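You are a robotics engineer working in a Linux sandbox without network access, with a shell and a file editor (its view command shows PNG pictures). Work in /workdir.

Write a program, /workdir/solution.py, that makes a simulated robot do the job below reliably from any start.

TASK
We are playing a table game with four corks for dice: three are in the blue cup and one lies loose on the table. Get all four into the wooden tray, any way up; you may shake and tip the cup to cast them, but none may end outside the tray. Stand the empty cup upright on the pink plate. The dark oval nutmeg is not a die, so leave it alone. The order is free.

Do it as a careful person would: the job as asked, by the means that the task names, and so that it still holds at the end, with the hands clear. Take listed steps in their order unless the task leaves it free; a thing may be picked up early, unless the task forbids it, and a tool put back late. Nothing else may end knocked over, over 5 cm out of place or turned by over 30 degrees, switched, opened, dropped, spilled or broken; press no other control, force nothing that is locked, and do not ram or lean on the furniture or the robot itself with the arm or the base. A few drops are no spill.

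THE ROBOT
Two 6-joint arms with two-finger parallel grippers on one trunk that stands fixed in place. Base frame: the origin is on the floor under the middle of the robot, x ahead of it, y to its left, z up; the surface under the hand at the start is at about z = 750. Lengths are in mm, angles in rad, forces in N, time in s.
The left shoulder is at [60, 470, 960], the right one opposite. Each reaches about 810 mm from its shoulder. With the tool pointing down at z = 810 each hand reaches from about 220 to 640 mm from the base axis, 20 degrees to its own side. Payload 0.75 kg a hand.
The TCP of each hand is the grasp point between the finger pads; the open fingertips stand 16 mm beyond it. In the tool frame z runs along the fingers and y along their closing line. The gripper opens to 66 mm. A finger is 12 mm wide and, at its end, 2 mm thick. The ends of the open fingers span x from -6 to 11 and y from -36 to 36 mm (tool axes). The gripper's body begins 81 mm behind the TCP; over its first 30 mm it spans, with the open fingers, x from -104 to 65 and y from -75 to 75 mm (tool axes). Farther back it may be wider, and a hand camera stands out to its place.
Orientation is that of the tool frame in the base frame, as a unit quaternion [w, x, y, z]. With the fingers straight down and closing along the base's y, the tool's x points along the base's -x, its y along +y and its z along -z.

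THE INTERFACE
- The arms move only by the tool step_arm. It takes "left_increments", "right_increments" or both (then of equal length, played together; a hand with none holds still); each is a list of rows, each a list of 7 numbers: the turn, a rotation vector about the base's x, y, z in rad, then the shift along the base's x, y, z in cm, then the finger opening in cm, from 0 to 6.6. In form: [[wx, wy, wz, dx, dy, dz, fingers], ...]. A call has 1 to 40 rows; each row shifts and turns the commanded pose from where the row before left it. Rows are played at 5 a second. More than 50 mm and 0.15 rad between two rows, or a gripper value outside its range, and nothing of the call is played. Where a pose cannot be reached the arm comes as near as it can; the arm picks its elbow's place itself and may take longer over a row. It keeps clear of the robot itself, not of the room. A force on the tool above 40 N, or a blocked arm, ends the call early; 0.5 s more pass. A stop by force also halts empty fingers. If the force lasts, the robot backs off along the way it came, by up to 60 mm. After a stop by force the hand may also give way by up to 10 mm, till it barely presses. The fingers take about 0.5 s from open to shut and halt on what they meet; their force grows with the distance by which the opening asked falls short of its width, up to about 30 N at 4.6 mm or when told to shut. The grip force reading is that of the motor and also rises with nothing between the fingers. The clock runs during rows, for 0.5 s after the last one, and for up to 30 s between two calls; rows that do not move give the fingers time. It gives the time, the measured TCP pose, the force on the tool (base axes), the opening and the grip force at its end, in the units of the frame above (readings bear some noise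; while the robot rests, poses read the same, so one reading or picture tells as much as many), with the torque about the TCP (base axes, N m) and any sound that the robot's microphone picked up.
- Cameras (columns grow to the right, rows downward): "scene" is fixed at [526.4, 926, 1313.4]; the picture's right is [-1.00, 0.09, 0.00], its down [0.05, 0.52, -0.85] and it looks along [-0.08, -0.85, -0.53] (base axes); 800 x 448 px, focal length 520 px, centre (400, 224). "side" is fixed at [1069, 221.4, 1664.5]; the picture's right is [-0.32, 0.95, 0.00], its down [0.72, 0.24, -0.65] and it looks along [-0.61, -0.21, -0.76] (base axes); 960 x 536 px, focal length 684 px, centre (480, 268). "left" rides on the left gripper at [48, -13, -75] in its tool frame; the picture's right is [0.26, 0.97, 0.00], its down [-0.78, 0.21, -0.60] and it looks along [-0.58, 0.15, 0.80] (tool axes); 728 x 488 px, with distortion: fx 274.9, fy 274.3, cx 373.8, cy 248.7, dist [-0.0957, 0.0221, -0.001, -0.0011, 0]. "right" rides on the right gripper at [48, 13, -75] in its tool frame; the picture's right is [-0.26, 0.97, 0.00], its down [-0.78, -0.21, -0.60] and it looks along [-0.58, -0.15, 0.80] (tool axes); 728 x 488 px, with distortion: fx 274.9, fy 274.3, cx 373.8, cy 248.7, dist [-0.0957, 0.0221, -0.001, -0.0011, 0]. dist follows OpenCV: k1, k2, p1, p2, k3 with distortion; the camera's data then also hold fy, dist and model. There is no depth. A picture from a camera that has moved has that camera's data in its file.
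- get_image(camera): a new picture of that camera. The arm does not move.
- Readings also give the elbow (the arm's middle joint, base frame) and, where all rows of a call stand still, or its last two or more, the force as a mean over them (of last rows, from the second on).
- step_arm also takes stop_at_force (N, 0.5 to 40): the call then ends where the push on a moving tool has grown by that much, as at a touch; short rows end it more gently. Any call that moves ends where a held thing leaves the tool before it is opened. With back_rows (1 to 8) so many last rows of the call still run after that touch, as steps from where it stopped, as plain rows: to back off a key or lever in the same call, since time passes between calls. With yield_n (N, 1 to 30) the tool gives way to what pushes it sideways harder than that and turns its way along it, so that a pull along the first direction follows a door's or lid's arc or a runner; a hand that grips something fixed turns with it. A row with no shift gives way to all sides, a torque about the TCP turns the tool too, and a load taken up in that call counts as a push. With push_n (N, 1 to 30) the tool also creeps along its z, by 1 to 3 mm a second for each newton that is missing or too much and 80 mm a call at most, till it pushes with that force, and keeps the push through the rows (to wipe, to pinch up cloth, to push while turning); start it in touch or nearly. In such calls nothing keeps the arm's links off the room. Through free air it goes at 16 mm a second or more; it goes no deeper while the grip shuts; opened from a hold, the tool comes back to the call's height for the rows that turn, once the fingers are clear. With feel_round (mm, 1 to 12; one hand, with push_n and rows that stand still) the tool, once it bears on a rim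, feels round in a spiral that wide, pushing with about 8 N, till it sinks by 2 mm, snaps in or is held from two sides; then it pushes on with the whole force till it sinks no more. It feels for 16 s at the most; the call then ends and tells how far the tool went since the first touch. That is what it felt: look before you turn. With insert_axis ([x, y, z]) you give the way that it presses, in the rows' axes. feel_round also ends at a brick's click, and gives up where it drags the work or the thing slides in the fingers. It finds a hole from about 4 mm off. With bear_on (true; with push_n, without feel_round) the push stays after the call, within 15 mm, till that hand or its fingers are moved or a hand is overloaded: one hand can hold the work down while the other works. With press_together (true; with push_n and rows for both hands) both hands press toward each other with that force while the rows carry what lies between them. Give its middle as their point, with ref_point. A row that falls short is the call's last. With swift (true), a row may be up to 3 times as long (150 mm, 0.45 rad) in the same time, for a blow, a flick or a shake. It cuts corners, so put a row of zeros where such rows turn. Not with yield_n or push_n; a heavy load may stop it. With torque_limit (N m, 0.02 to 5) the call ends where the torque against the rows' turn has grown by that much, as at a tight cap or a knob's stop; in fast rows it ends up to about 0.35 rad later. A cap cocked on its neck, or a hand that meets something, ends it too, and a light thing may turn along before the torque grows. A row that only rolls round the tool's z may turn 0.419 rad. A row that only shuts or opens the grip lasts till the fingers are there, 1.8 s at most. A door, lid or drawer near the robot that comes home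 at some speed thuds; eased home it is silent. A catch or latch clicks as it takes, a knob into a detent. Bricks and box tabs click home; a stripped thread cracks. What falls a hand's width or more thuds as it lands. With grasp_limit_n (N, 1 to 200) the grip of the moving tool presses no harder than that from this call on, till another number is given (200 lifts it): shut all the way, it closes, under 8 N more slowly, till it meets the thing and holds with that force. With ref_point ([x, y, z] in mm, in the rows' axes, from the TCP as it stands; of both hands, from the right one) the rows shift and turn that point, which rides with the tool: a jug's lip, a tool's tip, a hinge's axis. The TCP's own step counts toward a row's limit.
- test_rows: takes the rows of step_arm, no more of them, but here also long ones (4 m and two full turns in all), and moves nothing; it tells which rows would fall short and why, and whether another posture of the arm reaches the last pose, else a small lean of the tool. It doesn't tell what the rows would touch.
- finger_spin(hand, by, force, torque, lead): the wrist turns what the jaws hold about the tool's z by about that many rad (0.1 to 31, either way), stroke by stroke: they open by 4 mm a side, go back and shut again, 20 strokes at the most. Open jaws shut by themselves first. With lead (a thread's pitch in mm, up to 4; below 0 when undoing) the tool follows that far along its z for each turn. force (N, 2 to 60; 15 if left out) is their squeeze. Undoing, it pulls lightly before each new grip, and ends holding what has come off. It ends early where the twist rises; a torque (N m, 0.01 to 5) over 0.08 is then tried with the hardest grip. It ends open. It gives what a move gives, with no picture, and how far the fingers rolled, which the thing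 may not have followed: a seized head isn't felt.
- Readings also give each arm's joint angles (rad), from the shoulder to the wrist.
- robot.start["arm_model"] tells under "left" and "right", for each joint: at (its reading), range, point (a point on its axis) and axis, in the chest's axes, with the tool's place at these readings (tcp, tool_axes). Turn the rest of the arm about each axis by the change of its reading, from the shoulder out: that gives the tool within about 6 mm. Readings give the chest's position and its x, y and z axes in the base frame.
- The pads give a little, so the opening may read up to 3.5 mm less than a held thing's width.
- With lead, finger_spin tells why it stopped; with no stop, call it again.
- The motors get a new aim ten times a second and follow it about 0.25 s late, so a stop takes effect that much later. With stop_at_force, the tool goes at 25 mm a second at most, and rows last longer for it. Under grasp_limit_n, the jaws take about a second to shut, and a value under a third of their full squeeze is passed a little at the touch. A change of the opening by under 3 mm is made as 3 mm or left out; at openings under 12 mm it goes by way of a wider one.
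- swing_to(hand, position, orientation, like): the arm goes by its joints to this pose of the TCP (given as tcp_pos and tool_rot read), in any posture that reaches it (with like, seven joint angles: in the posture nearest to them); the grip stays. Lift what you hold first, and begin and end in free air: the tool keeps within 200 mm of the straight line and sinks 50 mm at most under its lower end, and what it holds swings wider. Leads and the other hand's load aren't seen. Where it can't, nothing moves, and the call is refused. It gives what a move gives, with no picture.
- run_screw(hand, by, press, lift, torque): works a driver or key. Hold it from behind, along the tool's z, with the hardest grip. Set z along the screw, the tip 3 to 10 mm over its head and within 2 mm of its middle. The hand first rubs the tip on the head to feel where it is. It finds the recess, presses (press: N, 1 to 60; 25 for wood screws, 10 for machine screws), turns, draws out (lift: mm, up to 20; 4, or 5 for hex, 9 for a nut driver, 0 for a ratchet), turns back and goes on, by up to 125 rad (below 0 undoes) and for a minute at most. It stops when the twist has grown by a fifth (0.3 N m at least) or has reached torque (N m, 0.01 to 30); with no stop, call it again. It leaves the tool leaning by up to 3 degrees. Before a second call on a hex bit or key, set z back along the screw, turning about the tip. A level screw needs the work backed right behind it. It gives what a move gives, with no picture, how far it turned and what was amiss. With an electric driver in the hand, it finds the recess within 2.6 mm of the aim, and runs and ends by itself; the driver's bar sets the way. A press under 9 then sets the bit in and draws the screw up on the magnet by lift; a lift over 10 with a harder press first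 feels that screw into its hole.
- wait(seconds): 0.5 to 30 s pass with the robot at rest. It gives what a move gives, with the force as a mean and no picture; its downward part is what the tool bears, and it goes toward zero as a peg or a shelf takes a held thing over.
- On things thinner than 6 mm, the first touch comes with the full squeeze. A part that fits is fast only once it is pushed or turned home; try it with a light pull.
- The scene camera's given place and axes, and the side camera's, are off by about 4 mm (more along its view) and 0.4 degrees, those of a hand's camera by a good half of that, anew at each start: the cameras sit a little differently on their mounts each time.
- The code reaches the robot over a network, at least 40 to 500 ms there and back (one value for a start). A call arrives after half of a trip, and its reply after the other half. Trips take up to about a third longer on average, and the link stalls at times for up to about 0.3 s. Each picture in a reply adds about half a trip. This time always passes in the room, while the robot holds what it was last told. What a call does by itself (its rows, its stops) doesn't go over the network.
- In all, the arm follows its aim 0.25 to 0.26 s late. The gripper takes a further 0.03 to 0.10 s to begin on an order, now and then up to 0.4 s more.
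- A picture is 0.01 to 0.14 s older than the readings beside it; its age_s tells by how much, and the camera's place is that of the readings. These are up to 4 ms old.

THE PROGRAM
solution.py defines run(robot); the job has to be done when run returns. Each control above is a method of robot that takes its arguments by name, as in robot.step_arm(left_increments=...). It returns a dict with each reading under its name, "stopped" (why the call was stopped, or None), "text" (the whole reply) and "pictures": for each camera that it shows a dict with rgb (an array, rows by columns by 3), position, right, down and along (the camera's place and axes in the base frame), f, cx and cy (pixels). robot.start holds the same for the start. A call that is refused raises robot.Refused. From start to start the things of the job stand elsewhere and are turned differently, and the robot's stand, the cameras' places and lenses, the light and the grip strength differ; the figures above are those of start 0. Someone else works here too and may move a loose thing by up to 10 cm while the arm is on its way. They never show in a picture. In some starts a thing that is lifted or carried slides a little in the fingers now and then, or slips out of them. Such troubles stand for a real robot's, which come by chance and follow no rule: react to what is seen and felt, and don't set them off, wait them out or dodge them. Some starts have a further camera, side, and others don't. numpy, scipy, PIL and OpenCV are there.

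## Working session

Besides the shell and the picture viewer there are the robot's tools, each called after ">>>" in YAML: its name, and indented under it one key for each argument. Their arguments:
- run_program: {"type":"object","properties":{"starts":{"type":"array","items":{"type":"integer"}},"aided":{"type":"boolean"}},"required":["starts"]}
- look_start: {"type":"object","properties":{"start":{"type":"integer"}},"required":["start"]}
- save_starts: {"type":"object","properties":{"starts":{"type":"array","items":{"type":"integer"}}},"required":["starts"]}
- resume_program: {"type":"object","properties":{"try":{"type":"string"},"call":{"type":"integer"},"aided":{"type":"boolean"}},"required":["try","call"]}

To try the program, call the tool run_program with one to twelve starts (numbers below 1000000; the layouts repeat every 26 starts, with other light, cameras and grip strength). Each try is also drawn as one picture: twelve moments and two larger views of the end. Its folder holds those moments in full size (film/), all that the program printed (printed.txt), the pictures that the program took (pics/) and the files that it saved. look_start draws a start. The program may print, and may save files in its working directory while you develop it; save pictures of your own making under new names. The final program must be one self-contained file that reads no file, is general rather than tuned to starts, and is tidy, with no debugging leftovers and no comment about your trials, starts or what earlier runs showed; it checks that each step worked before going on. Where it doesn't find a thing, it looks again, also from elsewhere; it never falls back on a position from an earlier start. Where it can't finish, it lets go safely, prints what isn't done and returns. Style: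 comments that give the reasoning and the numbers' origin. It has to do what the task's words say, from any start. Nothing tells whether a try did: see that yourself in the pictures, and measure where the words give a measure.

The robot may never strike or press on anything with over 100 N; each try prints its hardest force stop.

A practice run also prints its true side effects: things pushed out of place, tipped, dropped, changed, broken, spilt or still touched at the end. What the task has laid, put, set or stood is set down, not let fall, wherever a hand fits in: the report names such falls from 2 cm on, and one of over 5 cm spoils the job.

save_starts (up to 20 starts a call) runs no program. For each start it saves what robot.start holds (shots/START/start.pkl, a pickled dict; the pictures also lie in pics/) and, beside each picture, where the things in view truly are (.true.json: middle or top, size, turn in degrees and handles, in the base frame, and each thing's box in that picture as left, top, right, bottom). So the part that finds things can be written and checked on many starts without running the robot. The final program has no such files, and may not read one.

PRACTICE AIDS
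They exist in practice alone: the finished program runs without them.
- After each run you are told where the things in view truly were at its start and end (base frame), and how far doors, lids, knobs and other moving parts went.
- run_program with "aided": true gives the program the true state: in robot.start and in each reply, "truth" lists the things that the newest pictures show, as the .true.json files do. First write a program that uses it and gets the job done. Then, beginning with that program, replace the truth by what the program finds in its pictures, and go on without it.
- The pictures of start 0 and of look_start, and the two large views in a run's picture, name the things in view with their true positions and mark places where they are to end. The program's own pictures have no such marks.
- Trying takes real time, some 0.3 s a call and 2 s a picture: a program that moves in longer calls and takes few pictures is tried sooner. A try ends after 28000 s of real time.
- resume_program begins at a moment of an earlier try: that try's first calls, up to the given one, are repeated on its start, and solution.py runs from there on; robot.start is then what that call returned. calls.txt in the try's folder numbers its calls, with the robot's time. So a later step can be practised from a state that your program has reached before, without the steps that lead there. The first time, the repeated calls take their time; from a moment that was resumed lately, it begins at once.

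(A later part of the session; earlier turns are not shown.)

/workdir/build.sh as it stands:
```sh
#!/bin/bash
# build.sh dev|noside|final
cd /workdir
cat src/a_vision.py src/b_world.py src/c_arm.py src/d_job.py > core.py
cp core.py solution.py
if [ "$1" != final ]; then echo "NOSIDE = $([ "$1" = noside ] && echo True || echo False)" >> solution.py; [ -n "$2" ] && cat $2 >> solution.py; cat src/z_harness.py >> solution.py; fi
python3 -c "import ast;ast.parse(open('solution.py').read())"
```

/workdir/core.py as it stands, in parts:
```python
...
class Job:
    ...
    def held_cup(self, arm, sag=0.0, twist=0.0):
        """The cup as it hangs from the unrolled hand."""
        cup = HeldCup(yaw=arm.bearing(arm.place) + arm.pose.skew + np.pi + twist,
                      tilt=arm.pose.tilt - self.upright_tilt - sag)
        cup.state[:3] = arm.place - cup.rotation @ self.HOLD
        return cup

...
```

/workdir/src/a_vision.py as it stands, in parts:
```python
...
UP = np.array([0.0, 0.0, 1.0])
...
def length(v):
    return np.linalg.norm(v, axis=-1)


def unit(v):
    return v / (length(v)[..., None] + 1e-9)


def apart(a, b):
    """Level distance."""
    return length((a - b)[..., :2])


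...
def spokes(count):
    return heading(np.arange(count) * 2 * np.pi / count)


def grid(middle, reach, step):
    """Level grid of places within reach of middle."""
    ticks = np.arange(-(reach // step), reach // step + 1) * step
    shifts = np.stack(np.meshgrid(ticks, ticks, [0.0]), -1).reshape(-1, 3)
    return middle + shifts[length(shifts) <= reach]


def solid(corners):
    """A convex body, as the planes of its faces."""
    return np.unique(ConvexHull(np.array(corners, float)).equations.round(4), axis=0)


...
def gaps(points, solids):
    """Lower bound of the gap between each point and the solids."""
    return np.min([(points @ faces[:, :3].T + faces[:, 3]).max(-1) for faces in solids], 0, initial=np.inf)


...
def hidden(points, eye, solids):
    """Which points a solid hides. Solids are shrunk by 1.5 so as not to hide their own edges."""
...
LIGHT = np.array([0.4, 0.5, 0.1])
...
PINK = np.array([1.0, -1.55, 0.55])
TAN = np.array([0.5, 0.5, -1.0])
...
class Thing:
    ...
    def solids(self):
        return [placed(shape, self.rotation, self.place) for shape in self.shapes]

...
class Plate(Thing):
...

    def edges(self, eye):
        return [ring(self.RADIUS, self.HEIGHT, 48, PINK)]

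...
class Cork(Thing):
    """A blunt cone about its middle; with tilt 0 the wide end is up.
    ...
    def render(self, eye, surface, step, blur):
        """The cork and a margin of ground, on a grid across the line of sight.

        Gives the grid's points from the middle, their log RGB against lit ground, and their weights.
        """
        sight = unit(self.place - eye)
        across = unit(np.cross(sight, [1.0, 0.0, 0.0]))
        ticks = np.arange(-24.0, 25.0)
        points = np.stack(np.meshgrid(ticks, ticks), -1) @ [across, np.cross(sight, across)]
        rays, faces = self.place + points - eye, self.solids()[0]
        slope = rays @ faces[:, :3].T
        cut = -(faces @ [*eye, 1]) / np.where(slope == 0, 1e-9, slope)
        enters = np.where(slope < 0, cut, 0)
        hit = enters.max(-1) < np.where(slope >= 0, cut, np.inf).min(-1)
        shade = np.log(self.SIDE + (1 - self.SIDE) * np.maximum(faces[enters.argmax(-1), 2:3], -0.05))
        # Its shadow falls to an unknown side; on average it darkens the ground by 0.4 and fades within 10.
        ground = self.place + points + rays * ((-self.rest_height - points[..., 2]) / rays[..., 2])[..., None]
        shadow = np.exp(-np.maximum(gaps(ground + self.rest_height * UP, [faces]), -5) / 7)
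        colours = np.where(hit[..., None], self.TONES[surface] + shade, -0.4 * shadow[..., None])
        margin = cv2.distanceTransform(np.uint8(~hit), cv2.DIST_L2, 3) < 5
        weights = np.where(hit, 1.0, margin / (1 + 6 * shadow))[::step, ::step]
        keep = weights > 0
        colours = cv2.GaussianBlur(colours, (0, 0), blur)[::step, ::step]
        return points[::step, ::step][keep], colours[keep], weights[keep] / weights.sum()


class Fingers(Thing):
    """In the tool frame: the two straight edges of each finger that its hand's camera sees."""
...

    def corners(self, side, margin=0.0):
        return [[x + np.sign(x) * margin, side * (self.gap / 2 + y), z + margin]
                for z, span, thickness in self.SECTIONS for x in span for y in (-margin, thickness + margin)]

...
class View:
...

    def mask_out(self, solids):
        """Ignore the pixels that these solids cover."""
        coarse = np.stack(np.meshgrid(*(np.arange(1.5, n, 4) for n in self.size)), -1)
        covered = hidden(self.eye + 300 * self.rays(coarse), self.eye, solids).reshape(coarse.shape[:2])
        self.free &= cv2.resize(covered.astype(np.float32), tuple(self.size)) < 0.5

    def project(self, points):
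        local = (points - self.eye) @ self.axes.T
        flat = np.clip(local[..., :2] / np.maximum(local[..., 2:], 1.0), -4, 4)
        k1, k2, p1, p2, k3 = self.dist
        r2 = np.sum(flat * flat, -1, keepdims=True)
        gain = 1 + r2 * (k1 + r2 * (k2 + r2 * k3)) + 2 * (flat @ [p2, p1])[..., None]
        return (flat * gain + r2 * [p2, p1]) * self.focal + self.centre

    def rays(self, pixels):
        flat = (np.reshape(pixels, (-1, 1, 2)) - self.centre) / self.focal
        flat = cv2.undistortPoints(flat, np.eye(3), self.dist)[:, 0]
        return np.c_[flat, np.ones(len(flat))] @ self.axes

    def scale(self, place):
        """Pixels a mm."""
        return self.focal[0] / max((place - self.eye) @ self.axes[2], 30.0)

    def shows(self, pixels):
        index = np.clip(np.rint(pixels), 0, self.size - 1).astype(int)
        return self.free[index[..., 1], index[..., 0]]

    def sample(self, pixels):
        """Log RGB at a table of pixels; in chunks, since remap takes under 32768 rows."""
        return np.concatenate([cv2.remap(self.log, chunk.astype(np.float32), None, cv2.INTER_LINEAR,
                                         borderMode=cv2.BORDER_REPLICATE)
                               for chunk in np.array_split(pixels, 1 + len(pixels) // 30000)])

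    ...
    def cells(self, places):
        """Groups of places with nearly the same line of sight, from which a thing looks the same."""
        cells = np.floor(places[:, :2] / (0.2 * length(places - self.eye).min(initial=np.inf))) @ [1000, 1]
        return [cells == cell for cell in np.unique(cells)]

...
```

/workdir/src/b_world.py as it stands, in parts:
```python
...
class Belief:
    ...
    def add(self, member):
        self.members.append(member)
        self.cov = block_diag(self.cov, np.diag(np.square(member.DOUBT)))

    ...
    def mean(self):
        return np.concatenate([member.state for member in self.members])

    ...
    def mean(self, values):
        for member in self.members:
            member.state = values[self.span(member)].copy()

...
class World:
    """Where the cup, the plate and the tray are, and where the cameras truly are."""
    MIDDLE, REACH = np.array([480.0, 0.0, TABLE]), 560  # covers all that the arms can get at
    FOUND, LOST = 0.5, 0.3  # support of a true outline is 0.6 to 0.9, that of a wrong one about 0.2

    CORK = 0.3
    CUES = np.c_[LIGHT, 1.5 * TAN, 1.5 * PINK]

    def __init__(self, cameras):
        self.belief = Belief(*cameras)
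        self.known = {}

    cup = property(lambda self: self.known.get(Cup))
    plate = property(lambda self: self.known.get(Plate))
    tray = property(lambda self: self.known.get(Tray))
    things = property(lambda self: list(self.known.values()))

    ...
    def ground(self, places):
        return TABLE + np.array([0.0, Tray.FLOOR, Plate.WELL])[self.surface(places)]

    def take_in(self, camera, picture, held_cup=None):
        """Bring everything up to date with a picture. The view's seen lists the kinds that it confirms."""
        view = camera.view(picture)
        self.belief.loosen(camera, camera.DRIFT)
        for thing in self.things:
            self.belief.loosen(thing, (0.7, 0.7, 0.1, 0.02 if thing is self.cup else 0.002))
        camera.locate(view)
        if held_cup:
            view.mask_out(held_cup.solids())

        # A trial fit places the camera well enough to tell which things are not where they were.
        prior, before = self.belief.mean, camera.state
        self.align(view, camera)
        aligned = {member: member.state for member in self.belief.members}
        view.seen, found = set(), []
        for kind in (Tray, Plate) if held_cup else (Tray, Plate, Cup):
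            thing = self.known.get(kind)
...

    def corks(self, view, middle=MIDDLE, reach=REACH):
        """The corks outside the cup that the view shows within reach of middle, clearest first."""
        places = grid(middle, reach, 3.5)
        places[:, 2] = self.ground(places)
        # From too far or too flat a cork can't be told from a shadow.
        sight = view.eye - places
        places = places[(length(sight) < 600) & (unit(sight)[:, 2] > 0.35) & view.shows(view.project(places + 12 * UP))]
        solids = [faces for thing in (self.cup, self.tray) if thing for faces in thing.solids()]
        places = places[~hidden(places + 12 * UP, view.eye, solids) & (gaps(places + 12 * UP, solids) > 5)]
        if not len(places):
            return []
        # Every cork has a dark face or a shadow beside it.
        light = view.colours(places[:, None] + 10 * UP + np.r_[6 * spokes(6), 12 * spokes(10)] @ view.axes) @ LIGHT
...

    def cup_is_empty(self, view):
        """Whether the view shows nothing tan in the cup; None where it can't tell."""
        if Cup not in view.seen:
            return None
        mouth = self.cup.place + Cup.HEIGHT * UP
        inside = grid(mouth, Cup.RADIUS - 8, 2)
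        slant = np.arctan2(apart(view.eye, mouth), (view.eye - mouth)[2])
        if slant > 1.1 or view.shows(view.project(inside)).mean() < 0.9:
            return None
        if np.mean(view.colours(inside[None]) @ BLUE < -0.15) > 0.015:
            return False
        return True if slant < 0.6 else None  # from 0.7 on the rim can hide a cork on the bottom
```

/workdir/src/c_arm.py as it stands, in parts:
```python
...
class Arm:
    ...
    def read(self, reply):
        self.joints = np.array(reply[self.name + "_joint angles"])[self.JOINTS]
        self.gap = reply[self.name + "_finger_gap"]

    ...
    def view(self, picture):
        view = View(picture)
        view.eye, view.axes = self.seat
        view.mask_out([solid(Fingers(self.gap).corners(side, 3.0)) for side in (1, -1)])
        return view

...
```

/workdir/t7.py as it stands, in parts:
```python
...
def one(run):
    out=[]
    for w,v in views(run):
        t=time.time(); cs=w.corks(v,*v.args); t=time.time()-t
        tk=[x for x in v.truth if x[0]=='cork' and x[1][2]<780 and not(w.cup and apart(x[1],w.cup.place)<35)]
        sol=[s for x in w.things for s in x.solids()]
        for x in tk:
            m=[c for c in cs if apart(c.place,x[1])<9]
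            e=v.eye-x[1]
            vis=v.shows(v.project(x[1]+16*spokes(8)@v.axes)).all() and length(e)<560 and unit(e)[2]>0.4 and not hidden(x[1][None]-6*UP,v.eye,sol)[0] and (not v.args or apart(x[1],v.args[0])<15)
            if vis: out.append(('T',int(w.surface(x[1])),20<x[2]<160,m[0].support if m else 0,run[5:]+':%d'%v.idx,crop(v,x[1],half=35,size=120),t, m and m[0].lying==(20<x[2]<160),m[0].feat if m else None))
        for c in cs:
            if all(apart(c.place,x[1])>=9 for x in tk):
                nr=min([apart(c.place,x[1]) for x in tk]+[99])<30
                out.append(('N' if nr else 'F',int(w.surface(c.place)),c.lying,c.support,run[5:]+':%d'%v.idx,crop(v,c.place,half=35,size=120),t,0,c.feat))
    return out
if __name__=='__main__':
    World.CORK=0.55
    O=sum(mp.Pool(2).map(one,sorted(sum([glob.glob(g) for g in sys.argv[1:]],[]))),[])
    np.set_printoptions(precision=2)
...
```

View /workdir/v/m.jpg

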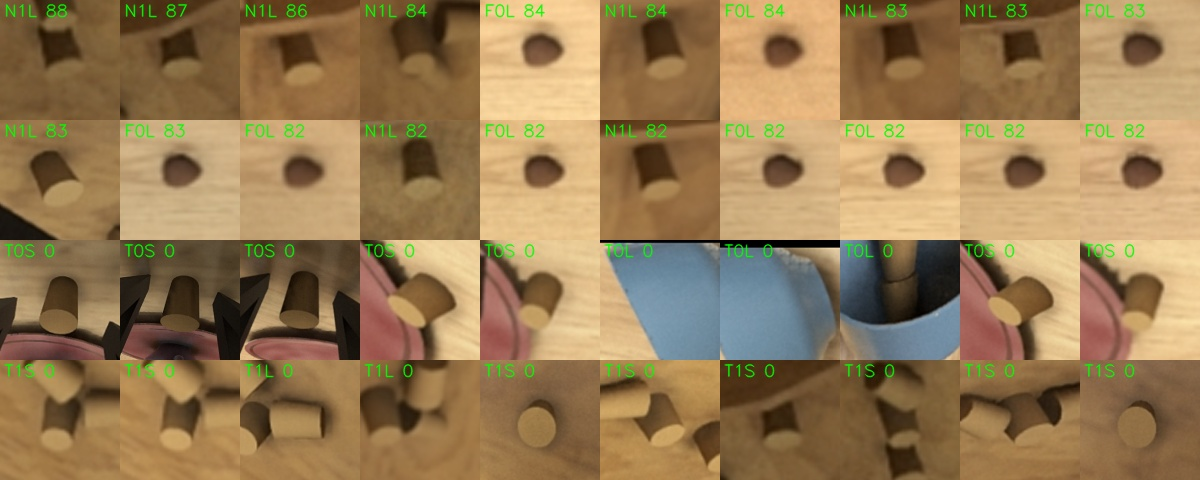

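```bash
cd /workdir && python3 - <<'E'
p='src/a_vision.py'; s=open(p).read()
s=s.replace("their log RGB against lit ground, and their weights.","their log RGB against lit ground, their weights,\n        and which of them are on the cork.")
s=s.replace("colours[keep], weights[keep] / weights.sum()\n","colours[keep], weights[keep] / weights.sum(), hit[::step, ::step][keep]\n")
a=s.index('    def mask_out'); b=s.index('    def project')
s=s[:a]+'''    def covered(self, solids, margin=0.0):
        """Mask of the pixels that these solids cover when grown by margin."""
        coarse = np.stack(np.meshgrid(*(np.arange(1.5, n, 4) for n in self.size)), -1)
        mask = hidden(self.eye + 2000 * self.rays(coarse), self.eye, [faces - [0, 0, 0, margin] for faces in solids])
        return cv2.resize(mask.reshape(coarse.shape[:2]).astype(np.float32), tuple(self.size)) > 0.5

'''+s[b:]
s=s.replace('''    def shows(self, pixels):
        index = np.clip(np.rint(pixels), 0, self.size - 1).astype(int)
        return self.free[index[..., 1], index[..., 0]]
''','''    def lookup(self, mask, pixels):
        index = np.clip(np.rint(pixels), 0, self.size - 1).astype(int)
        return mask[index[..., 1], index[..., 0]]

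    def shows(self, pixels):
        return self.lookup(self.free, pixels)
''')
open(p,'w').write(s)
p='src/c_arm.py'; s=open(p).read()
s=s.replace("view.mask_out([solid(Fingers(self.gap).corners(side, 3.0)) for side in (1, -1)])","view.free &= ~view.covered([solid(Fingers(self.gap).corners(side)) for side in (1, -1)], 4.0)")
open(p,'w').write(s)
p='src/a_vision.py'; s=open(p).read()
a=s.index('    def corners(self, side'); b=s.index('    def edges',a)
s=s[:a]+'''    def corners(self, side):
        return [[x, side * (self.gap / 2 + y), z]
                for z, span, thickness in self.SECTIONS for x in span for y in (0, thickness)]

'''+s[b:]
open(p,'w').write(s)
p='src/b_world.py'; s=open(p).read()
s=s.replace("view.mask_out(held_cup.solids())","view.free &= ~view.covered(held_cup.solids(), 5.0)")
s=s.replace("    CORK = 0.3\n    CUES = np.c_[LIGHT, 1.5 * TAN, 1.5 * PINK]\n\n","")
a=s.index('    def corks(self'); b=s.index('    def cup_is_empty')
s=s[:a]+'''    def corks(self, view, middle=MIDDLE, reach=REACH):
        """The corks outside the cup that the view shows within reach of middle."""
        return CorkSearch(self, view).among(grid(middle, reach, 3.5))

'''+s[b:]
s=s.rstrip()+'''


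class CorkSearch:
    """Finds the corks in one view by comparing it with rendered ones, the clearest first."""
    CUES = np.c_[LIGHT, 1.5 * TAN, 1.5 * PINK]
    LEAST = 0.55

    def __init__(self, world, view):
        self.world, self.view = world, view
        self.screens = [faces for thing in (world.cup, world.tray) if thing for faces in thing.solids()]
        # Things and their shadows don't count as the ground around a cork.
        self.clutter = view.covered([faces for thing in world.things for faces in thing.solids()], 12.0)
        self.postures = [Cork(), Cork(tilt=np.pi)] + [Cork(yaw=k * 2 * np.pi / 9, tilt=Cork.LYING) for k in range(9)]

    def among(self, places):
        places, corks = self.possible(places), []
        scores = self.rough_scores(places)
        for _ in range(16):
            if not len(places) or scores.max() < self.LEAST - 0.1:
                break
            near = apart(places, places[scores.max(0).argmax()]) < 15
            score, cork = max((self.fit(self.postures[k], places[near][scores[k, near].argmax()])
                               for k in {0, 1, *np.argsort(-scores[:, near].max(1))[:2]}), key=lambda fit: fit[0])
            cork.support = score
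            if score > self.LEAST and self.is_tan(cork):
                corks.append(cork)
                self.screens += cork.solids()
                self.clutter |= self.view.covered(cork.solids(), 4.0)
                around = apart(places, cork.place) < 50
                scores[:, around] = self.rough_scores(places[around])
                near = gaps(places + 10 * UP, cork.solids()) < 7
            places, scores = places[~near], scores[:, ~near]
        return corks

    def possible(self, places):
        view = self.view
        places[:, 2] = self.world.ground(places)
        # From too far or too flat a cork can't be told from a shadow.
        sight = view.eye - places
        places = places[(length(sight) < 600) & (unit(sight)[:, 2] > 0.45) & view.shows(view.project(places + 12 * UP))]
        places = places[~hidden(places + 12 * UP, view.eye, self.screens) & (gaps(places + 12 * UP, self.screens) > 5)]
        if not len(places):
            return places
        # Every cork shows a dark face or a shadow.
        light = view.colours(places[:, None] + 10 * UP + np.r_[6 * spokes(6), 12 * spokes(10)] @ view.axes) @ LIGHT
        return places[np.ptp(light, axis=1) > 0.35]

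    def rough_scores(self, places):
        scores, surface = np.zeros((len(self.postures), len(places))), self.world.surface(places)
        for cell in self.view.cells(places):
            for group in (cell & (surface == index) for index in np.unique(surface[cell])):
                scores[:, group] = [self.match(like, places[group], 4, []) for like in self.postures]
        return scores

    def fit(self, like, place):
        """The score of the best match close to this posture and place, and that cork."""
        places, fits = grid(place, 3, 1.0), []
        for yaw in like.yaw + np.add.outer([0, np.pi], [-0.12, 0, 0.12]).ravel() if like.lying else [0.0]:
            scores = self.match(Cork(yaw=yaw, tilt=like.tilt), places, 2, self.screens)
            fits.append((scores.max(), Cork(places[scores.argmax()] + like.rest_height * UP, yaw, like.tilt)))
        return max(fits, key=lambda fit: fit[0])

    def match(self, like, places, step, screens):
        """For each place on the ground, the share of the picture's variance that such a cork explains."""
        view = self.view
        like.state[:3] = places.mean(0) + like.rest_height * UP
        blur = np.hypot(1.1 / view.scale(like.place), 0.35 * step)  # of the lens, and for the grid
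        points, colours, weights, on_cork = like.render(view.eye, self.world.surface(places[0]), step, blur)
        pixels = view.project(places[:, None] + like.rest_height * UP + points)
        weights = weights * view.shows(pixels) * ~hidden(like.place + points, view.eye, screens) + 1e-9
        share = weights.sum(1)
        weights[view.lookup(self.clutter, pixels) & ~on_cork] *= 0.15
        weights /= weights.sum(1, keepdims=True)
        seen, wanted = ((values - np.sum(weights[..., None] * values, 1, keepdims=True)) @ self.CUES
                        for values in (view.sample(pixels), colours))
        total, both, own = (np.einsum("nm,nmc,nmc->n", weights, a, b) + 1e-9
                            for a, b in ((seen, seen), (seen, wanted), (wanted, wanted)))
        gain = np.clip(both / own, 0.75, 1.3)  # the cameras differ that much in contrast
        return (2 * gain * both - gain ** 2 * own) / total * np.minimum(share / 0.85, 1)

    def is_tan(self, cork):
        """The nutmeg, knots and shadows are all less tan than a cork, by 0.15."""
        points, colours, _, on_cork = cork.render(self.view.eye, 0, 2, 0.5)
        around = cork.place - cork.rest_height * UP + 32 * spokes(24)
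        shown = self.view.shows(self.view.project(around)) & ~hidden(around, self.view.eye, self.screens)
        if not shown.any():
            return False
        top = np.median((self.view.colours(around[None])[0] + Cork.TONES[self.world.surface(around)])[shown], 0)
        miss = np.median((self.view.colours(cork.place + points[None])[0] - colours)[on_cork], 0) + Cork.TONES[0] - top
        cork.feat = miss @ np.c_[LIGHT, TAN, PINK]
        return miss @ TAN > -0.1 and abs(miss @ PINK) < 0.1

'''
open(p,'w').write(s)
s=open('t7.py').read()
s=s.replace("unit(e)[2]>0.4","unit(e)[2]>0.5").replace("    World.CORK=0.55\n","").replace("and not(w.cup and apart(x[1],w.cup.place)<35)","and not any(y[0]=='teacup' and apart(x[1],y[1])<45 for y in v.truth)")
open('t7.py','w').write(s)
E
./build.sh noside; OMP_NUM_THREADS=1 python3 t7.py 'runs/01[12]_*'
```

```text
F 0 stand 34 [0.78 0.74 0.71 0.65 0.62 0.58] 
F 0 lying 26 [0.65 0.64 0.64 0.58 0.57 0.56] 
F 1 stand 4 [0.66 0.66 0.61 0.58 0.58 0.58] 
N 0 lying 4 [0.74 0.73 0.67 0.6  0.6  0.6 ] 
N 1 stand 4 [0.69 0.66 0.61 0.6  0.6  0.6 ] 
N 1 lying 57 [0.88 0.88 0.87 0.84 0.8  0.75] 
T 0 stand 67 [0.   0.   0.82 0.92 0.95] posture ok 0.85
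T 1 stand 161 [0.   0.   0.74 0.86 0.94] posture ok 0.81
T 1 lying 211 [0.   0.73 0.8  0.85 0.9 ] posture ok 0.95
F 0 0 [ 0.43 -0.05 -0.  ] 
F 0 1 [ 0.22 -0.09  0.01] 
F 1 0 [ 0.11 -0.09  0.04] 
N 0 1 [ 0.18 -0.06 -0.  ] 
N 1 0 [ 0.1  -0.05  0.  ] 
N 1 1 [-0.04 -0.01  0.03] 
T 0 0 [ 0.13 -0.03 -0.01] [0.13 0.04 0.02]
T 1 0 [-0.04 -0.01  0.02] [0.06 0.04 0.02]
T 1 1 [-0.06 -0.04  0.04] [0.04 0.02 0.01]
time [2.39 2.99]
```

View /workdir/v/m.jpg

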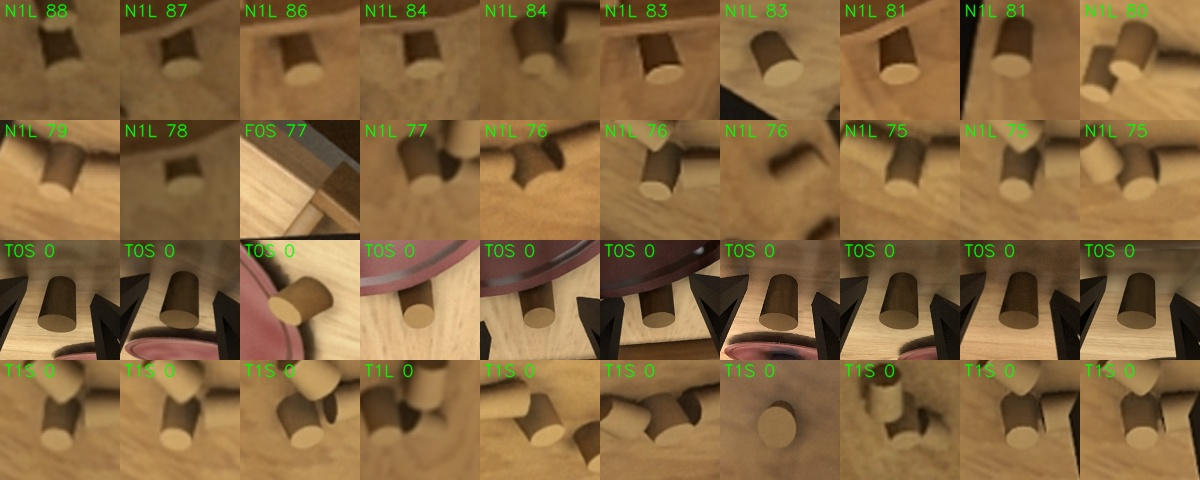

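```bash
cd /workdir && ls && cat build.sh && wc -l src/*.py && cat src/a_vision.py
```

```text
build.sh
cal.py
cal2.py
cal3.py
core.py
dev.py
ds.py
e1.py
e2.py
ex
exlib.py
gt.pkl
kin.py
mont.py
pics
runs
shots
solution.py
src
start0
t1.py
t2.py
t3.py
t4.py
t5.py
t6.py
t7.py
t8.py
tr.py
v
vis.py
z.py
#!/bin/bash
# build.sh dev|noside|final
cd /workdir
cat src/a_vision.py src/b_world.py src/c_arm.py src/d_job.py > core.py
cp core.py solution.py
if [ "$1" != final ]; then echo "NOSIDE = $([ "$1" = noside ] && echo True || echo False)" >> solution.py; [ -n "$2" ] && cat $2 >> solution.py; cat src/z_harness.py >> solution.py; fi
python3 -c "import ast;ast.parse(open('solution.py').read())"
  478 src/a_vision.py
  327 src/b_world.py
  245 src/c_arm.py
  415 src/d_job.py
   78 src/z_harness.py
 1543 total
"""Get four corks into the tray and stand the empty cup on the plate.

The loose cork is picked up and set down in the tray. The cup is wider than the jaws,
so it is pinched by its handle, rolled over low above the tray and stood on the plate.

Things are found by fitting their known outlines to edges in the pictures. The same fit
tells where the hand truly is, which the motors' readings miss by up to 3 cm, and a Kalman
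filter carries that from picture to picture. After each step the table is looked over
again, and what is seen decides the next step.

Lengths are in mm and angles in rad, in the base frame unless noted.
"""
from collections import namedtuple
from functools import partial
from itertools import product

import cv2
import numpy as np
from scipy.linalg import block_diag
from scipy.spatial import ConvexHull
from scipy.spatial.transform import Rotation

UP = np.array([0.0, 0.0, 1.0])
TABLE = 750.0


class Stuck(Exception):
    """A step did not work; the message tells which."""


# ---------------------------------------------------------------- geometry

def turn(vector):
    return cv2.Rodrigues(np.asarray(vector, float))[0]


def turn_vector(matrix):
    return Rotation.from_matrix(matrix).as_rotvec()


def length(v):
    return np.linalg.norm(v, axis=-1)


def unit(v):
    return v / (length(v)[..., None] + 1e-9)


def apart(a, b):
    """Level distance."""
    return length((a - b)[..., :2])


def wrap(angle):
    return (angle + np.pi) % (2 * np.pi) - np.pi


def heading(angle):
    return np.stack([np.cos(angle), np.sin(angle), np.zeros_like(angle)], -1)


def spokes(count):
    return heading(np.arange(count) * 2 * np.pi / count)


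def grid(middle, reach, step):
    """Level grid of places within reach of middle."""
    ticks = np.arange(-(reach // step), reach // step + 1) * step
    shifts = np.stack(np.meshgrid(ticks, ticks, [0.0]), -1).reshape(-1, 3)
    return middle + shifts[length(shifts) <= reach]


def solid(corners):
    """A convex body, as the planes of its faces."""
    return np.unique(ConvexHull(np.array(corners, float)).equations.round(4), axis=0)


def placed(faces, rotation, origin):
    normals = faces[:, :3] @ rotation.T
    return np.c_[normals, faces[:, 3] - normals @ origin]


def gaps(points, solids):
    """Lower bound of the gap between each point and the solids."""
    return np.min([(points @ faces[:, :3].T + faces[:, 3]).max(-1) for faces in solids], 0, initial=np.inf)


def clearance(points, solids):
    return gaps(points, solids).min()


def hidden(points, eye, solids):
    """Which points a solid hides. Solids are shrunk by 1.5 so as not to hide their own edges."""
    result = np.zeros(len(points), bool)
    for faces in solids:
        at_point = points @ faces[:, :3].T + faces[:, 3] + 1.5
        slope = (eye - points) @ faces[:, :3].T
        cut = -at_point / np.where(slope == 0, 1e-9, slope)
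        enters = np.where(slope < 0, cut, 0).max(1, initial=0)
        result |= enters < np.where(slope >= 0, cut, 1).min(1, initial=1)
    return result


# ---------------------------------------------------------------- outlines

# Colour cues, as weights on log RGB: their steps across an edge depend on neither
# exposure nor colour cast. PINK is balanced to read alike on light and on brown wood.
LIGHT = np.array([0.4, 0.5, 0.1])
BLUE = np.array([-1.0, 0.0, 1.0])
PINK = np.array([1.0, -1.55, 0.55])
TAN = np.array([0.5, 0.5, -1.0])

# An outline is an array of edge points. Each has a place, the edge's direction there,
# the side toward which its colour cue drops, and that cue.
POINT, ALONG, OUTWARD, CUE = range(4)


def edge_points(*fields):
    return np.stack(np.broadcast_arrays(*fields), -2).astype(float)


def line(a, b, outward, cue, step):
    a, b = np.array(a, float), np.array(b, float)
    count = max(2, int(length(b - a) / step))
    return edge_points(a + np.outer((np.arange(count) + 0.5) / count, b - a), unit(b - a), outward, cue)


def ring(radius, z, count, cue):
    out = spokes(count)
    return edge_points(out * radius + z * UP, np.cross(UP, out), out, cue)


def flanks(low, high, eye, cue):
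    """The two lines where a cone between two (radius, z) turns away from the eye."""
    slope = (high[0] - low[0]) / (high[1] - low[1])
    cosine = (low[0] + slope * (eye[2] - low[1])) / max(length(eye[:2]), 1e-6)
    if abs(cosine) > 0.95:
        return []
    sides = heading(np.arctan2(eye[1], eye[0]) + np.array([1, -1]) * np.arccos(cosine))
    return [line(out * low[0] + UP * low[1], out * high[0] + UP * high[1], out - slope * UP, cue, 4)
            for out in sides]


def near_side(rim, slope, eye):
    """Which points of a cone's rim lie on the part of its wall that faces the eye."""
    return np.sum((rim[:, OUTWARD] - slope * UP) * (eye - rim[:, POINT]), 1) > 0


class Thing:
    """A rigid thing with state (x, y, z, yaw). All sizes were measured in calibrated pictures."""
    shapes = ()
    DOUBT = (40.0, 40.0, 1.0, 0.3)  # of a newly found thing: it rests on a known level

    def __init__(self, place=(0, 0, 0), yaw=0.0, tilt=0.0):
        self.state, self.tilt = np.array([*place, yaw], float), tilt

    @property
    def place(self):
        return self.state[:3].copy()

    @property
    def yaw(self):
        return self.state[3]

    @property
    def rotation(self):
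        return turn(UP * self.yaw) @ turn([0, self.tilt, 0])

    def solids(self):
        return [placed(shape, self.rotation, self.place) for shape in self.shapes]

    def outline(self, eye):
        rotation = self.rotation
        edges = np.concatenate(self.edges((eye - self.place) @ rotation))
        edges[:, :CUE] = edges[:, :CUE] @ rotation.T
        edges[:, POINT] += self.place
        return edges

    def likely(self, view, places):
        """A quick test that spares most places the comparison with the outline."""
        return view.shows(view.project(places))


class Plate(Thing):
    RADIUS, HEIGHT, WELL = 88.0, 13.5, 7.0
    shapes = [solid(np.r_[spokes(16) * 60, spokes(16) * RADIUS + HEIGHT * UP])]

    def edges(self, eye):
        return [ring(self.RADIUS, self.HEIGHT, 48, PINK)]

    def likely(self, view, places):
        inner, outer = (view.colours(places[:, None] + spokes(8) * r + self.HEIGHT * UP) @ PINK for r in (65, 115))
        return np.median(inner, 1) > np.median(outer, 1) + 0.04


class Cup(Thing):
    """Its origin is the middle of the foot, and its yaw points along the handle."""
    RADIUS, HEIGHT, FOOT, TUBE = 42.8, 65.7, 20.0, 3.4
    BELLY = (36.5, 28.0)
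    HANDLE = np.array([[46, 0, 57.5], [54, 0, 57.5], [62, 0, 53], [64.5, 0, 43], [60, 0, 33]])
    CORNERS = np.r_[spokes(20) * FOOT, spokes(20) * BELLY[0] + BELLY[1] * UP, spokes(20) * RADIUS + HEIGHT * UP]
    shapes = [solid(CORNERS)]
    handle_shape = solid(list(product((35, 70), (-4, 4), (22, 61))))

    def edges(self, eye):
        rim = ring(self.RADIUS, self.HEIGHT, 48, BLUE)
        near = near_side(rim, 0.1, eye)
        if eye[2] > self.HEIGHT + 8:
            rim[near, CUE] = LIGHT + 0.5 * BLUE  # the lit rim against the duller outer wall
        else:
            rim = rim[near]
            rim[:, OUTWARD] = UP
        parts = [rim] + flanks(self.BELLY, (self.RADIUS - 0.5, self.HEIGHT), eye, BLUE - 0.3 * LIGHT)
        return parts + self.handle_edges(eye)

    def handle_edges(self, eye):
        parts = []
        for a, b in zip(self.HANDLE, self.HANDLE[1:]):
            side = unit(np.cross(b - a, eye - a)) * self.TUBE
            parts += [line(a + s, b + s, s, BLUE, 3) for s in (side, -side)]
        edges = np.concatenate(parts)
        beside = edges[:, POINT] + edges[:, OUTWARD]
        return [edges[~hidden(beside, 2 * beside - eye, self.shapes)]]  # against the cup it has no edge

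    def likely(self, view, places):
        inner, outer = (view.colours(places[:, None] + spokes(8) * r + self.HEIGHT * UP) @ BLUE for r in (30, 90))
        return (np.median(inner, 1) > 0.05) & (np.median(inner, 1) > np.median(outer, 1) + 0.2)


class Handle(Cup):
    """The handle alone, to find which way it points."""

    def edges(self, eye):
        return self.handle_edges(eye)


class HeldCup(Cup):
    """In the air no shadow blurs the foot, which shows best how the cup leans."""
    NECK = (22.0, 7.0)

    def edges(self, eye):
        foot = ring(self.FOOT, 0.0, 60, BLUE - 0.3 * LIGHT)
        foot = foot[near_side(foot, 0.0, eye) == (eye[2] > 0)]
        foot[:, OUTWARD] = -UP
        return super().edges(eye) + [foot] + flanks(self.NECK, self.BELLY, eye, BLUE - 0.3 * LIGHT)


class Tray(Thing):
    """Its long side lies along its yaw. The end walls rise to a crest in the middle."""
    LONG, WIDE, WALL = 229.2, 153.8, 9.8  # half length, half width, wall thickness
    FLOOR, SIDE, END, CREST = 9.0, 43.3, 60.7, 81.0  # three heights, half width of the crest
    shapes = ([solid(list(product((-229, 229), (s * 144, s * 154), (0, 43)))) for s in (1, -1)]
              + [solid([[s * x, t * y, z] for x in (219, 229) for t in (1, -1)
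                        for y, z in ((154, 0), (154, 43), (81, 61))]) for s in (1, -1)])

    def edges(self, eye):
        # Light comes from above, so every upright face is darker than the level one it meets.
        parts = []
        for out, (far, half) in zip(spokes(4), [(self.LONG, self.WIDE), (self.WIDE, self.LONG)] * 2):
            frame = np.array([out, np.cross(UP, out), UP])
            inner, span = far - self.WALL, half - self.WALL
            top = [(-span, self.SIDE), (span, self.SIDE)]
            if far == self.LONG:
                top[1:1] = [(-self.CREST, self.END), (self.CREST, self.END)]
            runs = []
            if eye @ out > far + 15:
                runs = [(far, top, -UP, LIGHT), (far, [(-half, 0), (half, 0)], out, -LIGHT)]
            elif eye @ out < inner - 15:
                runs = [(inner, top, -UP, LIGHT), (far, top, out + UP, TAN - 0.5 * LIGHT),
                        (inner, [(-span, self.FLOOR), (span, self.FLOOR)], UP, LIGHT)]
            for depth, corners, outward, cue in runs:
                points = np.array([(depth, *corner) for corner in corners]) @ frame
                parts += [line(a, b, outward, cue, 14) for a, b in zip(points, points[1:])]
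        return parts

    def room(self, places):
        """How far the places lie within the inner walls; below zero outside."""
        local = np.abs((places - self.place) @ self.rotation)
        return np.minimum(self.LONG - local[..., 0], self.WIDE - local[..., 1]) - self.WALL


class Cork(Thing):
    """A blunt cone about its middle; with tilt 0 the wide end is up.

    Its outline is faint against wood, so it is found by its shading instead.
    """
    WIDE, NARROW, HALF = 11.0, 8.7, 14.0
    LYING = np.pi / 2 - (WIDE - NARROW) / (2 * HALF)
    shapes = [solid(np.r_[spokes(20) * NARROW - HALF * UP, spokes(20) * WIDE + HALF * UP])]
    # Measured steps in log RGB to a face that looks up: from the table, the tray's floor, the plate.
    TONES = np.array([[-0.13, -0.17, -0.29], [0.17, 0.22, 0.20], [0.31, 0.50, 0.18]])
    SIDE = np.array([0.48, 0.44, 0.42])  # an upright face has this share of that face's RGB

    @property
    def lying(self):
        return abs(self.tilt - self.LYING) < 0.5

    @property
    def rest_height(self):
        return (self.WIDE + self.NARROW) / 2 if self.lying else self.HALF

    def render(self, eye, surface, step, blur):
        """The cork and a margin of ground, on a grid across the line of sight.

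        Gives the grid's points from the middle, their log RGB against lit ground, their weights,
        and which of them are on the cork.
        """
        sight = unit(self.place - eye)
        across = unit(np.cross(sight, [1.0, 0.0, 0.0]))
        ticks = np.arange(-24.0, 25.0)
        points = np.stack(np.meshgrid(ticks, ticks), -1) @ [across, np.cross(sight, across)]
        rays, faces = self.place + points - eye, self.solids()[0]
        slope = rays @ faces[:, :3].T
        cut = -(faces @ [*eye, 1]) / np.where(slope == 0, 1e-9, slope)
        enters = np.where(slope < 0, cut, 0)
        hit = enters.max(-1) < np.where(slope >= 0, cut, np.inf).min(-1)
        shade = np.log(self.SIDE + (1 - self.SIDE) * np.maximum(faces[enters.argmax(-1), 2:3], -0.05))
        # Its shadow falls to an unknown side; on average it darkens the ground by 0.4 and fades within 10.
        ground = self.place + points + rays * ((-self.rest_height - points[..., 2]) / rays[..., 2])[..., None]
        shadow = np.exp(-np.maximum(gaps(ground + self.rest_height * UP, [faces]), -5) / 7)
        colours = np.where(hit[..., None], self.TONES[surface] + shade, -0.4 * shadow[..., None])
        margin = cv2.distanceTransform(np.uint8(~hit), cv2.DIST_L2, 3) < 5
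        weights = np.where(hit, 1.0, margin / (1 + 6 * shadow))[::step, ::step]
        keep = weights > 0
        colours = cv2.GaussianBlur(colours, (0, 0), blur)[::step, ::step]
        return points[::step, ::step][keep], colours[keep], weights[keep] / weights.sum(), hit[::step, ::step][keep]


class Fingers(Thing):
    """In the tool frame: the two straight edges of each finger that its hand's camera sees."""
    DOUBT = (3.0, 3.0, 3.0, 1e-4)
    # Cross-sections of a finger: z, span in x, thickness.
    SECTIONS = ((16, (-4, 10), 3), (-15, (-13, 15), 16), (-35, (-20, 20), 32), (-60, (-28, 26), 42))
    EDGE_ENDS = np.array([[9.2, 2, 13], [14.9, 14.3, -15], [-2.5, 0.2, 13], [-17.8, 4.4, -30]])

    def __init__(self, gap):
        super().__init__()
        self.gap = gap

    def corners(self, side):
        return [[x, side * (self.gap / 2 + y), z]
                for z, span, thickness in self.SECTIONS for x in span for y in (0, thickness)]

    def edges(self, eye):
        parts = []
        for side in (1, -1):
            a, b, c, d = (self.EDGE_ENDS + [0, self.gap / 2, 0]) * [1, side, 1]
            parts += [line(a, b, [1, side, 0.5], -LIGHT, 2.5), line(c, d, [0, -side, 0], -LIGHT, 3.5)]
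        return parts


# ---------------------------------------------------------------- pictures

class View:
    """A picture, with the best present guess of where its camera was."""

    def __init__(self, picture):
        rgb = np.asarray(picture["rgb"], np.float32)
        self.log = np.log(cv2.GaussianBlur(rgb, (0, 0), 0.7) + 20)  # 20 tames the grain in the dark
        self.size = np.array(rgb.shape[1::-1])
        self.eye = np.array(picture["position"], float)
        self.axes = np.array([picture[key] for key in ("right", "down", "along")], float)
        self.focal = np.array([picture["f"], picture.get("fy", picture["f"])])
        self.centre = np.array([picture["cx"], picture["cy"]])
        self.dist = np.array(picture.get("dist", np.zeros(5)), float)
        self.free = np.zeros(rgb.shape[:2], bool)
        self.free[3:-3, 3:-3] = True

    def covered(self, solids, margin=0.0):
        """Mask of the pixels that these solids cover when grown by margin."""
        coarse = np.stack(np.meshgrid(*(np.arange(1.5, n, 4) for n in self.size)), -1)
        mask = hidden(self.eye + 2000 * self.rays(coarse), self.eye, [faces - [0, 0, 0, margin] for faces in solids])
        return cv2.resize(mask.reshape(coarse.shape[:2]).astype(np.float32), tuple(self.size)) > 0.5

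    def project(self, points):
        local = (points - self.eye) @ self.axes.T
        flat = np.clip(local[..., :2] / np.maximum(local[..., 2:], 1.0), -4, 4)
        k1, k2, p1, p2, k3 = self.dist
        r2 = np.sum(flat * flat, -1, keepdims=True)
        gain = 1 + r2 * (k1 + r2 * (k2 + r2 * k3)) + 2 * (flat @ [p2, p1])[..., None]
        return (flat * gain + r2 * [p2, p1]) * self.focal + self.centre

    def rays(self, pixels):
        flat = (np.reshape(pixels, (-1, 1, 2)) - self.centre) / self.focal
        flat = cv2.undistortPoints(flat, np.eye(3), self.dist)[:, 0]
        return np.c_[flat, np.ones(len(flat))] @ self.axes

    def scale(self, place):
        """Pixels a mm."""
        return self.focal[0] / max((place - self.eye) @ self.axes[2], 30.0)

    def lookup(self, mask, pixels):
        index = np.clip(np.rint(pixels), 0, self.size - 1).astype(int)
        return mask[index[..., 1], index[..., 0]]

    def shows(self, pixels):
        return self.lookup(self.free, pixels)

    def sample(self, pixels):
        """Log RGB at a table of pixels; in chunks, since remap takes under 32768 rows."""
        return np.concatenate([cv2.remap(self.log, chunk.astype(np.float32), None, cv2.INTER_LINEAR,
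                                         borderMode=cv2.BORDER_REPLICATE)
                               for chunk in np.array_split(pixels, 1 + len(pixels) // 30000)])

    def colours(self, points):
        return self.sample(self.project(points))

    def visible(self, thing, others=()):
        """The part of a thing's outline that should show, and its share of the whole."""
        edges = thing.outline(self.eye)
        edges = edges[~hidden(edges[:, POINT], self.eye, thing.solids())]
        solids = [faces for other in others if other is not thing for faces in other.solids()]
        seen = self.shows(self.project(edges[:, POINT])) & ~hidden(edges[:, POINT], self.eye, solids)
        return edges[seen], seen.sum() / max(len(seen), 1)

    def normals(self, edges):
        """Pixels of the edge points, and the direction across each in which its cue drops."""
        pixels = self.project(edges[:, POINT])
        along, outward = (self.project(edges[:, POINT] + 0.5 * unit(edges[:, k])) - pixels for k in (ALONG, OUTWARD))
        normals = unit(along)[:, ::-1] * [1, -1]
        return pixels, normals * np.sign(np.sum(normals * outward, 1, keepdims=True))

    def measure(self, edges, spread):
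        """Look for each edge point within about spread pixels.

        Gives how many pixels off it lies, how sure that is (0 to 1), and the pixels
        that it moves for each mm along x, y and z.
        """
        pixels, normals = self.normals(edges)
        reach = np.ceil(2.5 * spread) + 2
        steps = np.arange(-reach, reach + 0.1, 0.5)
        cue = np.einsum("nsc,nc->ns", self.sample(pixels[:, None] + normals[:, None] * steps[:, None]), edges[:, CUE])
        drop = np.maximum(cue[:, :-4] - cue[:, 4:], 0)  # over two pixels
        before, drop, after, steps = drop[:, :-2], drop[:, 1:-1], drop[:, 2:], steps[3:-3]
        peaks = drop * (drop >= np.maximum(before, after))
        best = np.arange(len(edges)), np.argmax(peaks ** 2 * np.exp(-0.5 * (steps / spread) ** 2), 1)
        bend = np.maximum(2 * drop[best] - before[best] - after[best], 1e-6)
        offsets = steps[best[1]] + np.clip(0.25 * (after[best] - before[best]) / bend, -0.5, 0.5)
        moved = self.project(edges[:, None, POINT] + 0.1 * np.eye(3)) - pixels[:, None]
        # Wood grain makes steps of about 0.03, the things' edges of 0.1 and more.
        return offsets, np.minimum(peaks[best] / 0.1, 1) ** 2, np.einsum("nkc,nc->nk", moved, normals) / 0.1

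    def support(self, thing, others=()):
        """The share of a thing's showing outline that has an edge under it, and the share that shows."""
        edges, share = self.visible(thing, others)
        if len(edges) < 8:
            return 0.0, 0.0
        slack = 1.0 + 0.7 * self.scale(thing.place)  # a pixel of blur and 0.7 mm of model error
        offsets, sure, _ = self.measure(edges, slack)
        return float(np.mean(sure * np.exp(-0.5 * (offsets / slack) ** 2))), share

    def cells(self, places):
        """Groups of places with nearly the same line of sight, from which a thing looks the same."""
        cells = np.floor(places[:, :2] / (0.2 * length(places - self.eye).min(initial=np.inf))) @ [1000, 1]
        return [cells == cell for cell in np.unique(cells)]

    def sweep(self, thing, places, step):
        """Rough score, up to 1, of the thing's outline at each place of a grid with this step."""
        scores = np.zeros(len(places))
        for members in self.cells(places):
            thing.state[:3] = places[members].mean(0)
            edges = thing.outline(self.eye)
            edges = edges[~hidden(edges[:, POINT], self.eye, thing.solids())]
            edges = edges[::1 + len(edges) // 60]
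            if len(edges) < 8:
                continue
            across = self.normals(edges)[1] * max(1.2, 0.6 * step * self.scale(thing.place))
            pixels = self.project(edges[:, POINT] + (places[members] - thing.place)[:, None])
            scores[members] = self.agreement(pixels, across, edges[:, CUE])
        return scores

    def agreement(self, pixels, across, cues):
        """For each row of outline pixels, how well the cues drop across them."""
        drop = np.sum((self.sample(pixels - across) - self.sample(pixels + across)) * cues, -1)
        seen = self.shows(pixels)
        return np.sum(seen * np.clip(drop / 0.25, -0.5, 1), 1) / np.maximum(seen.sum(1), 0.6 * len(cues))
```

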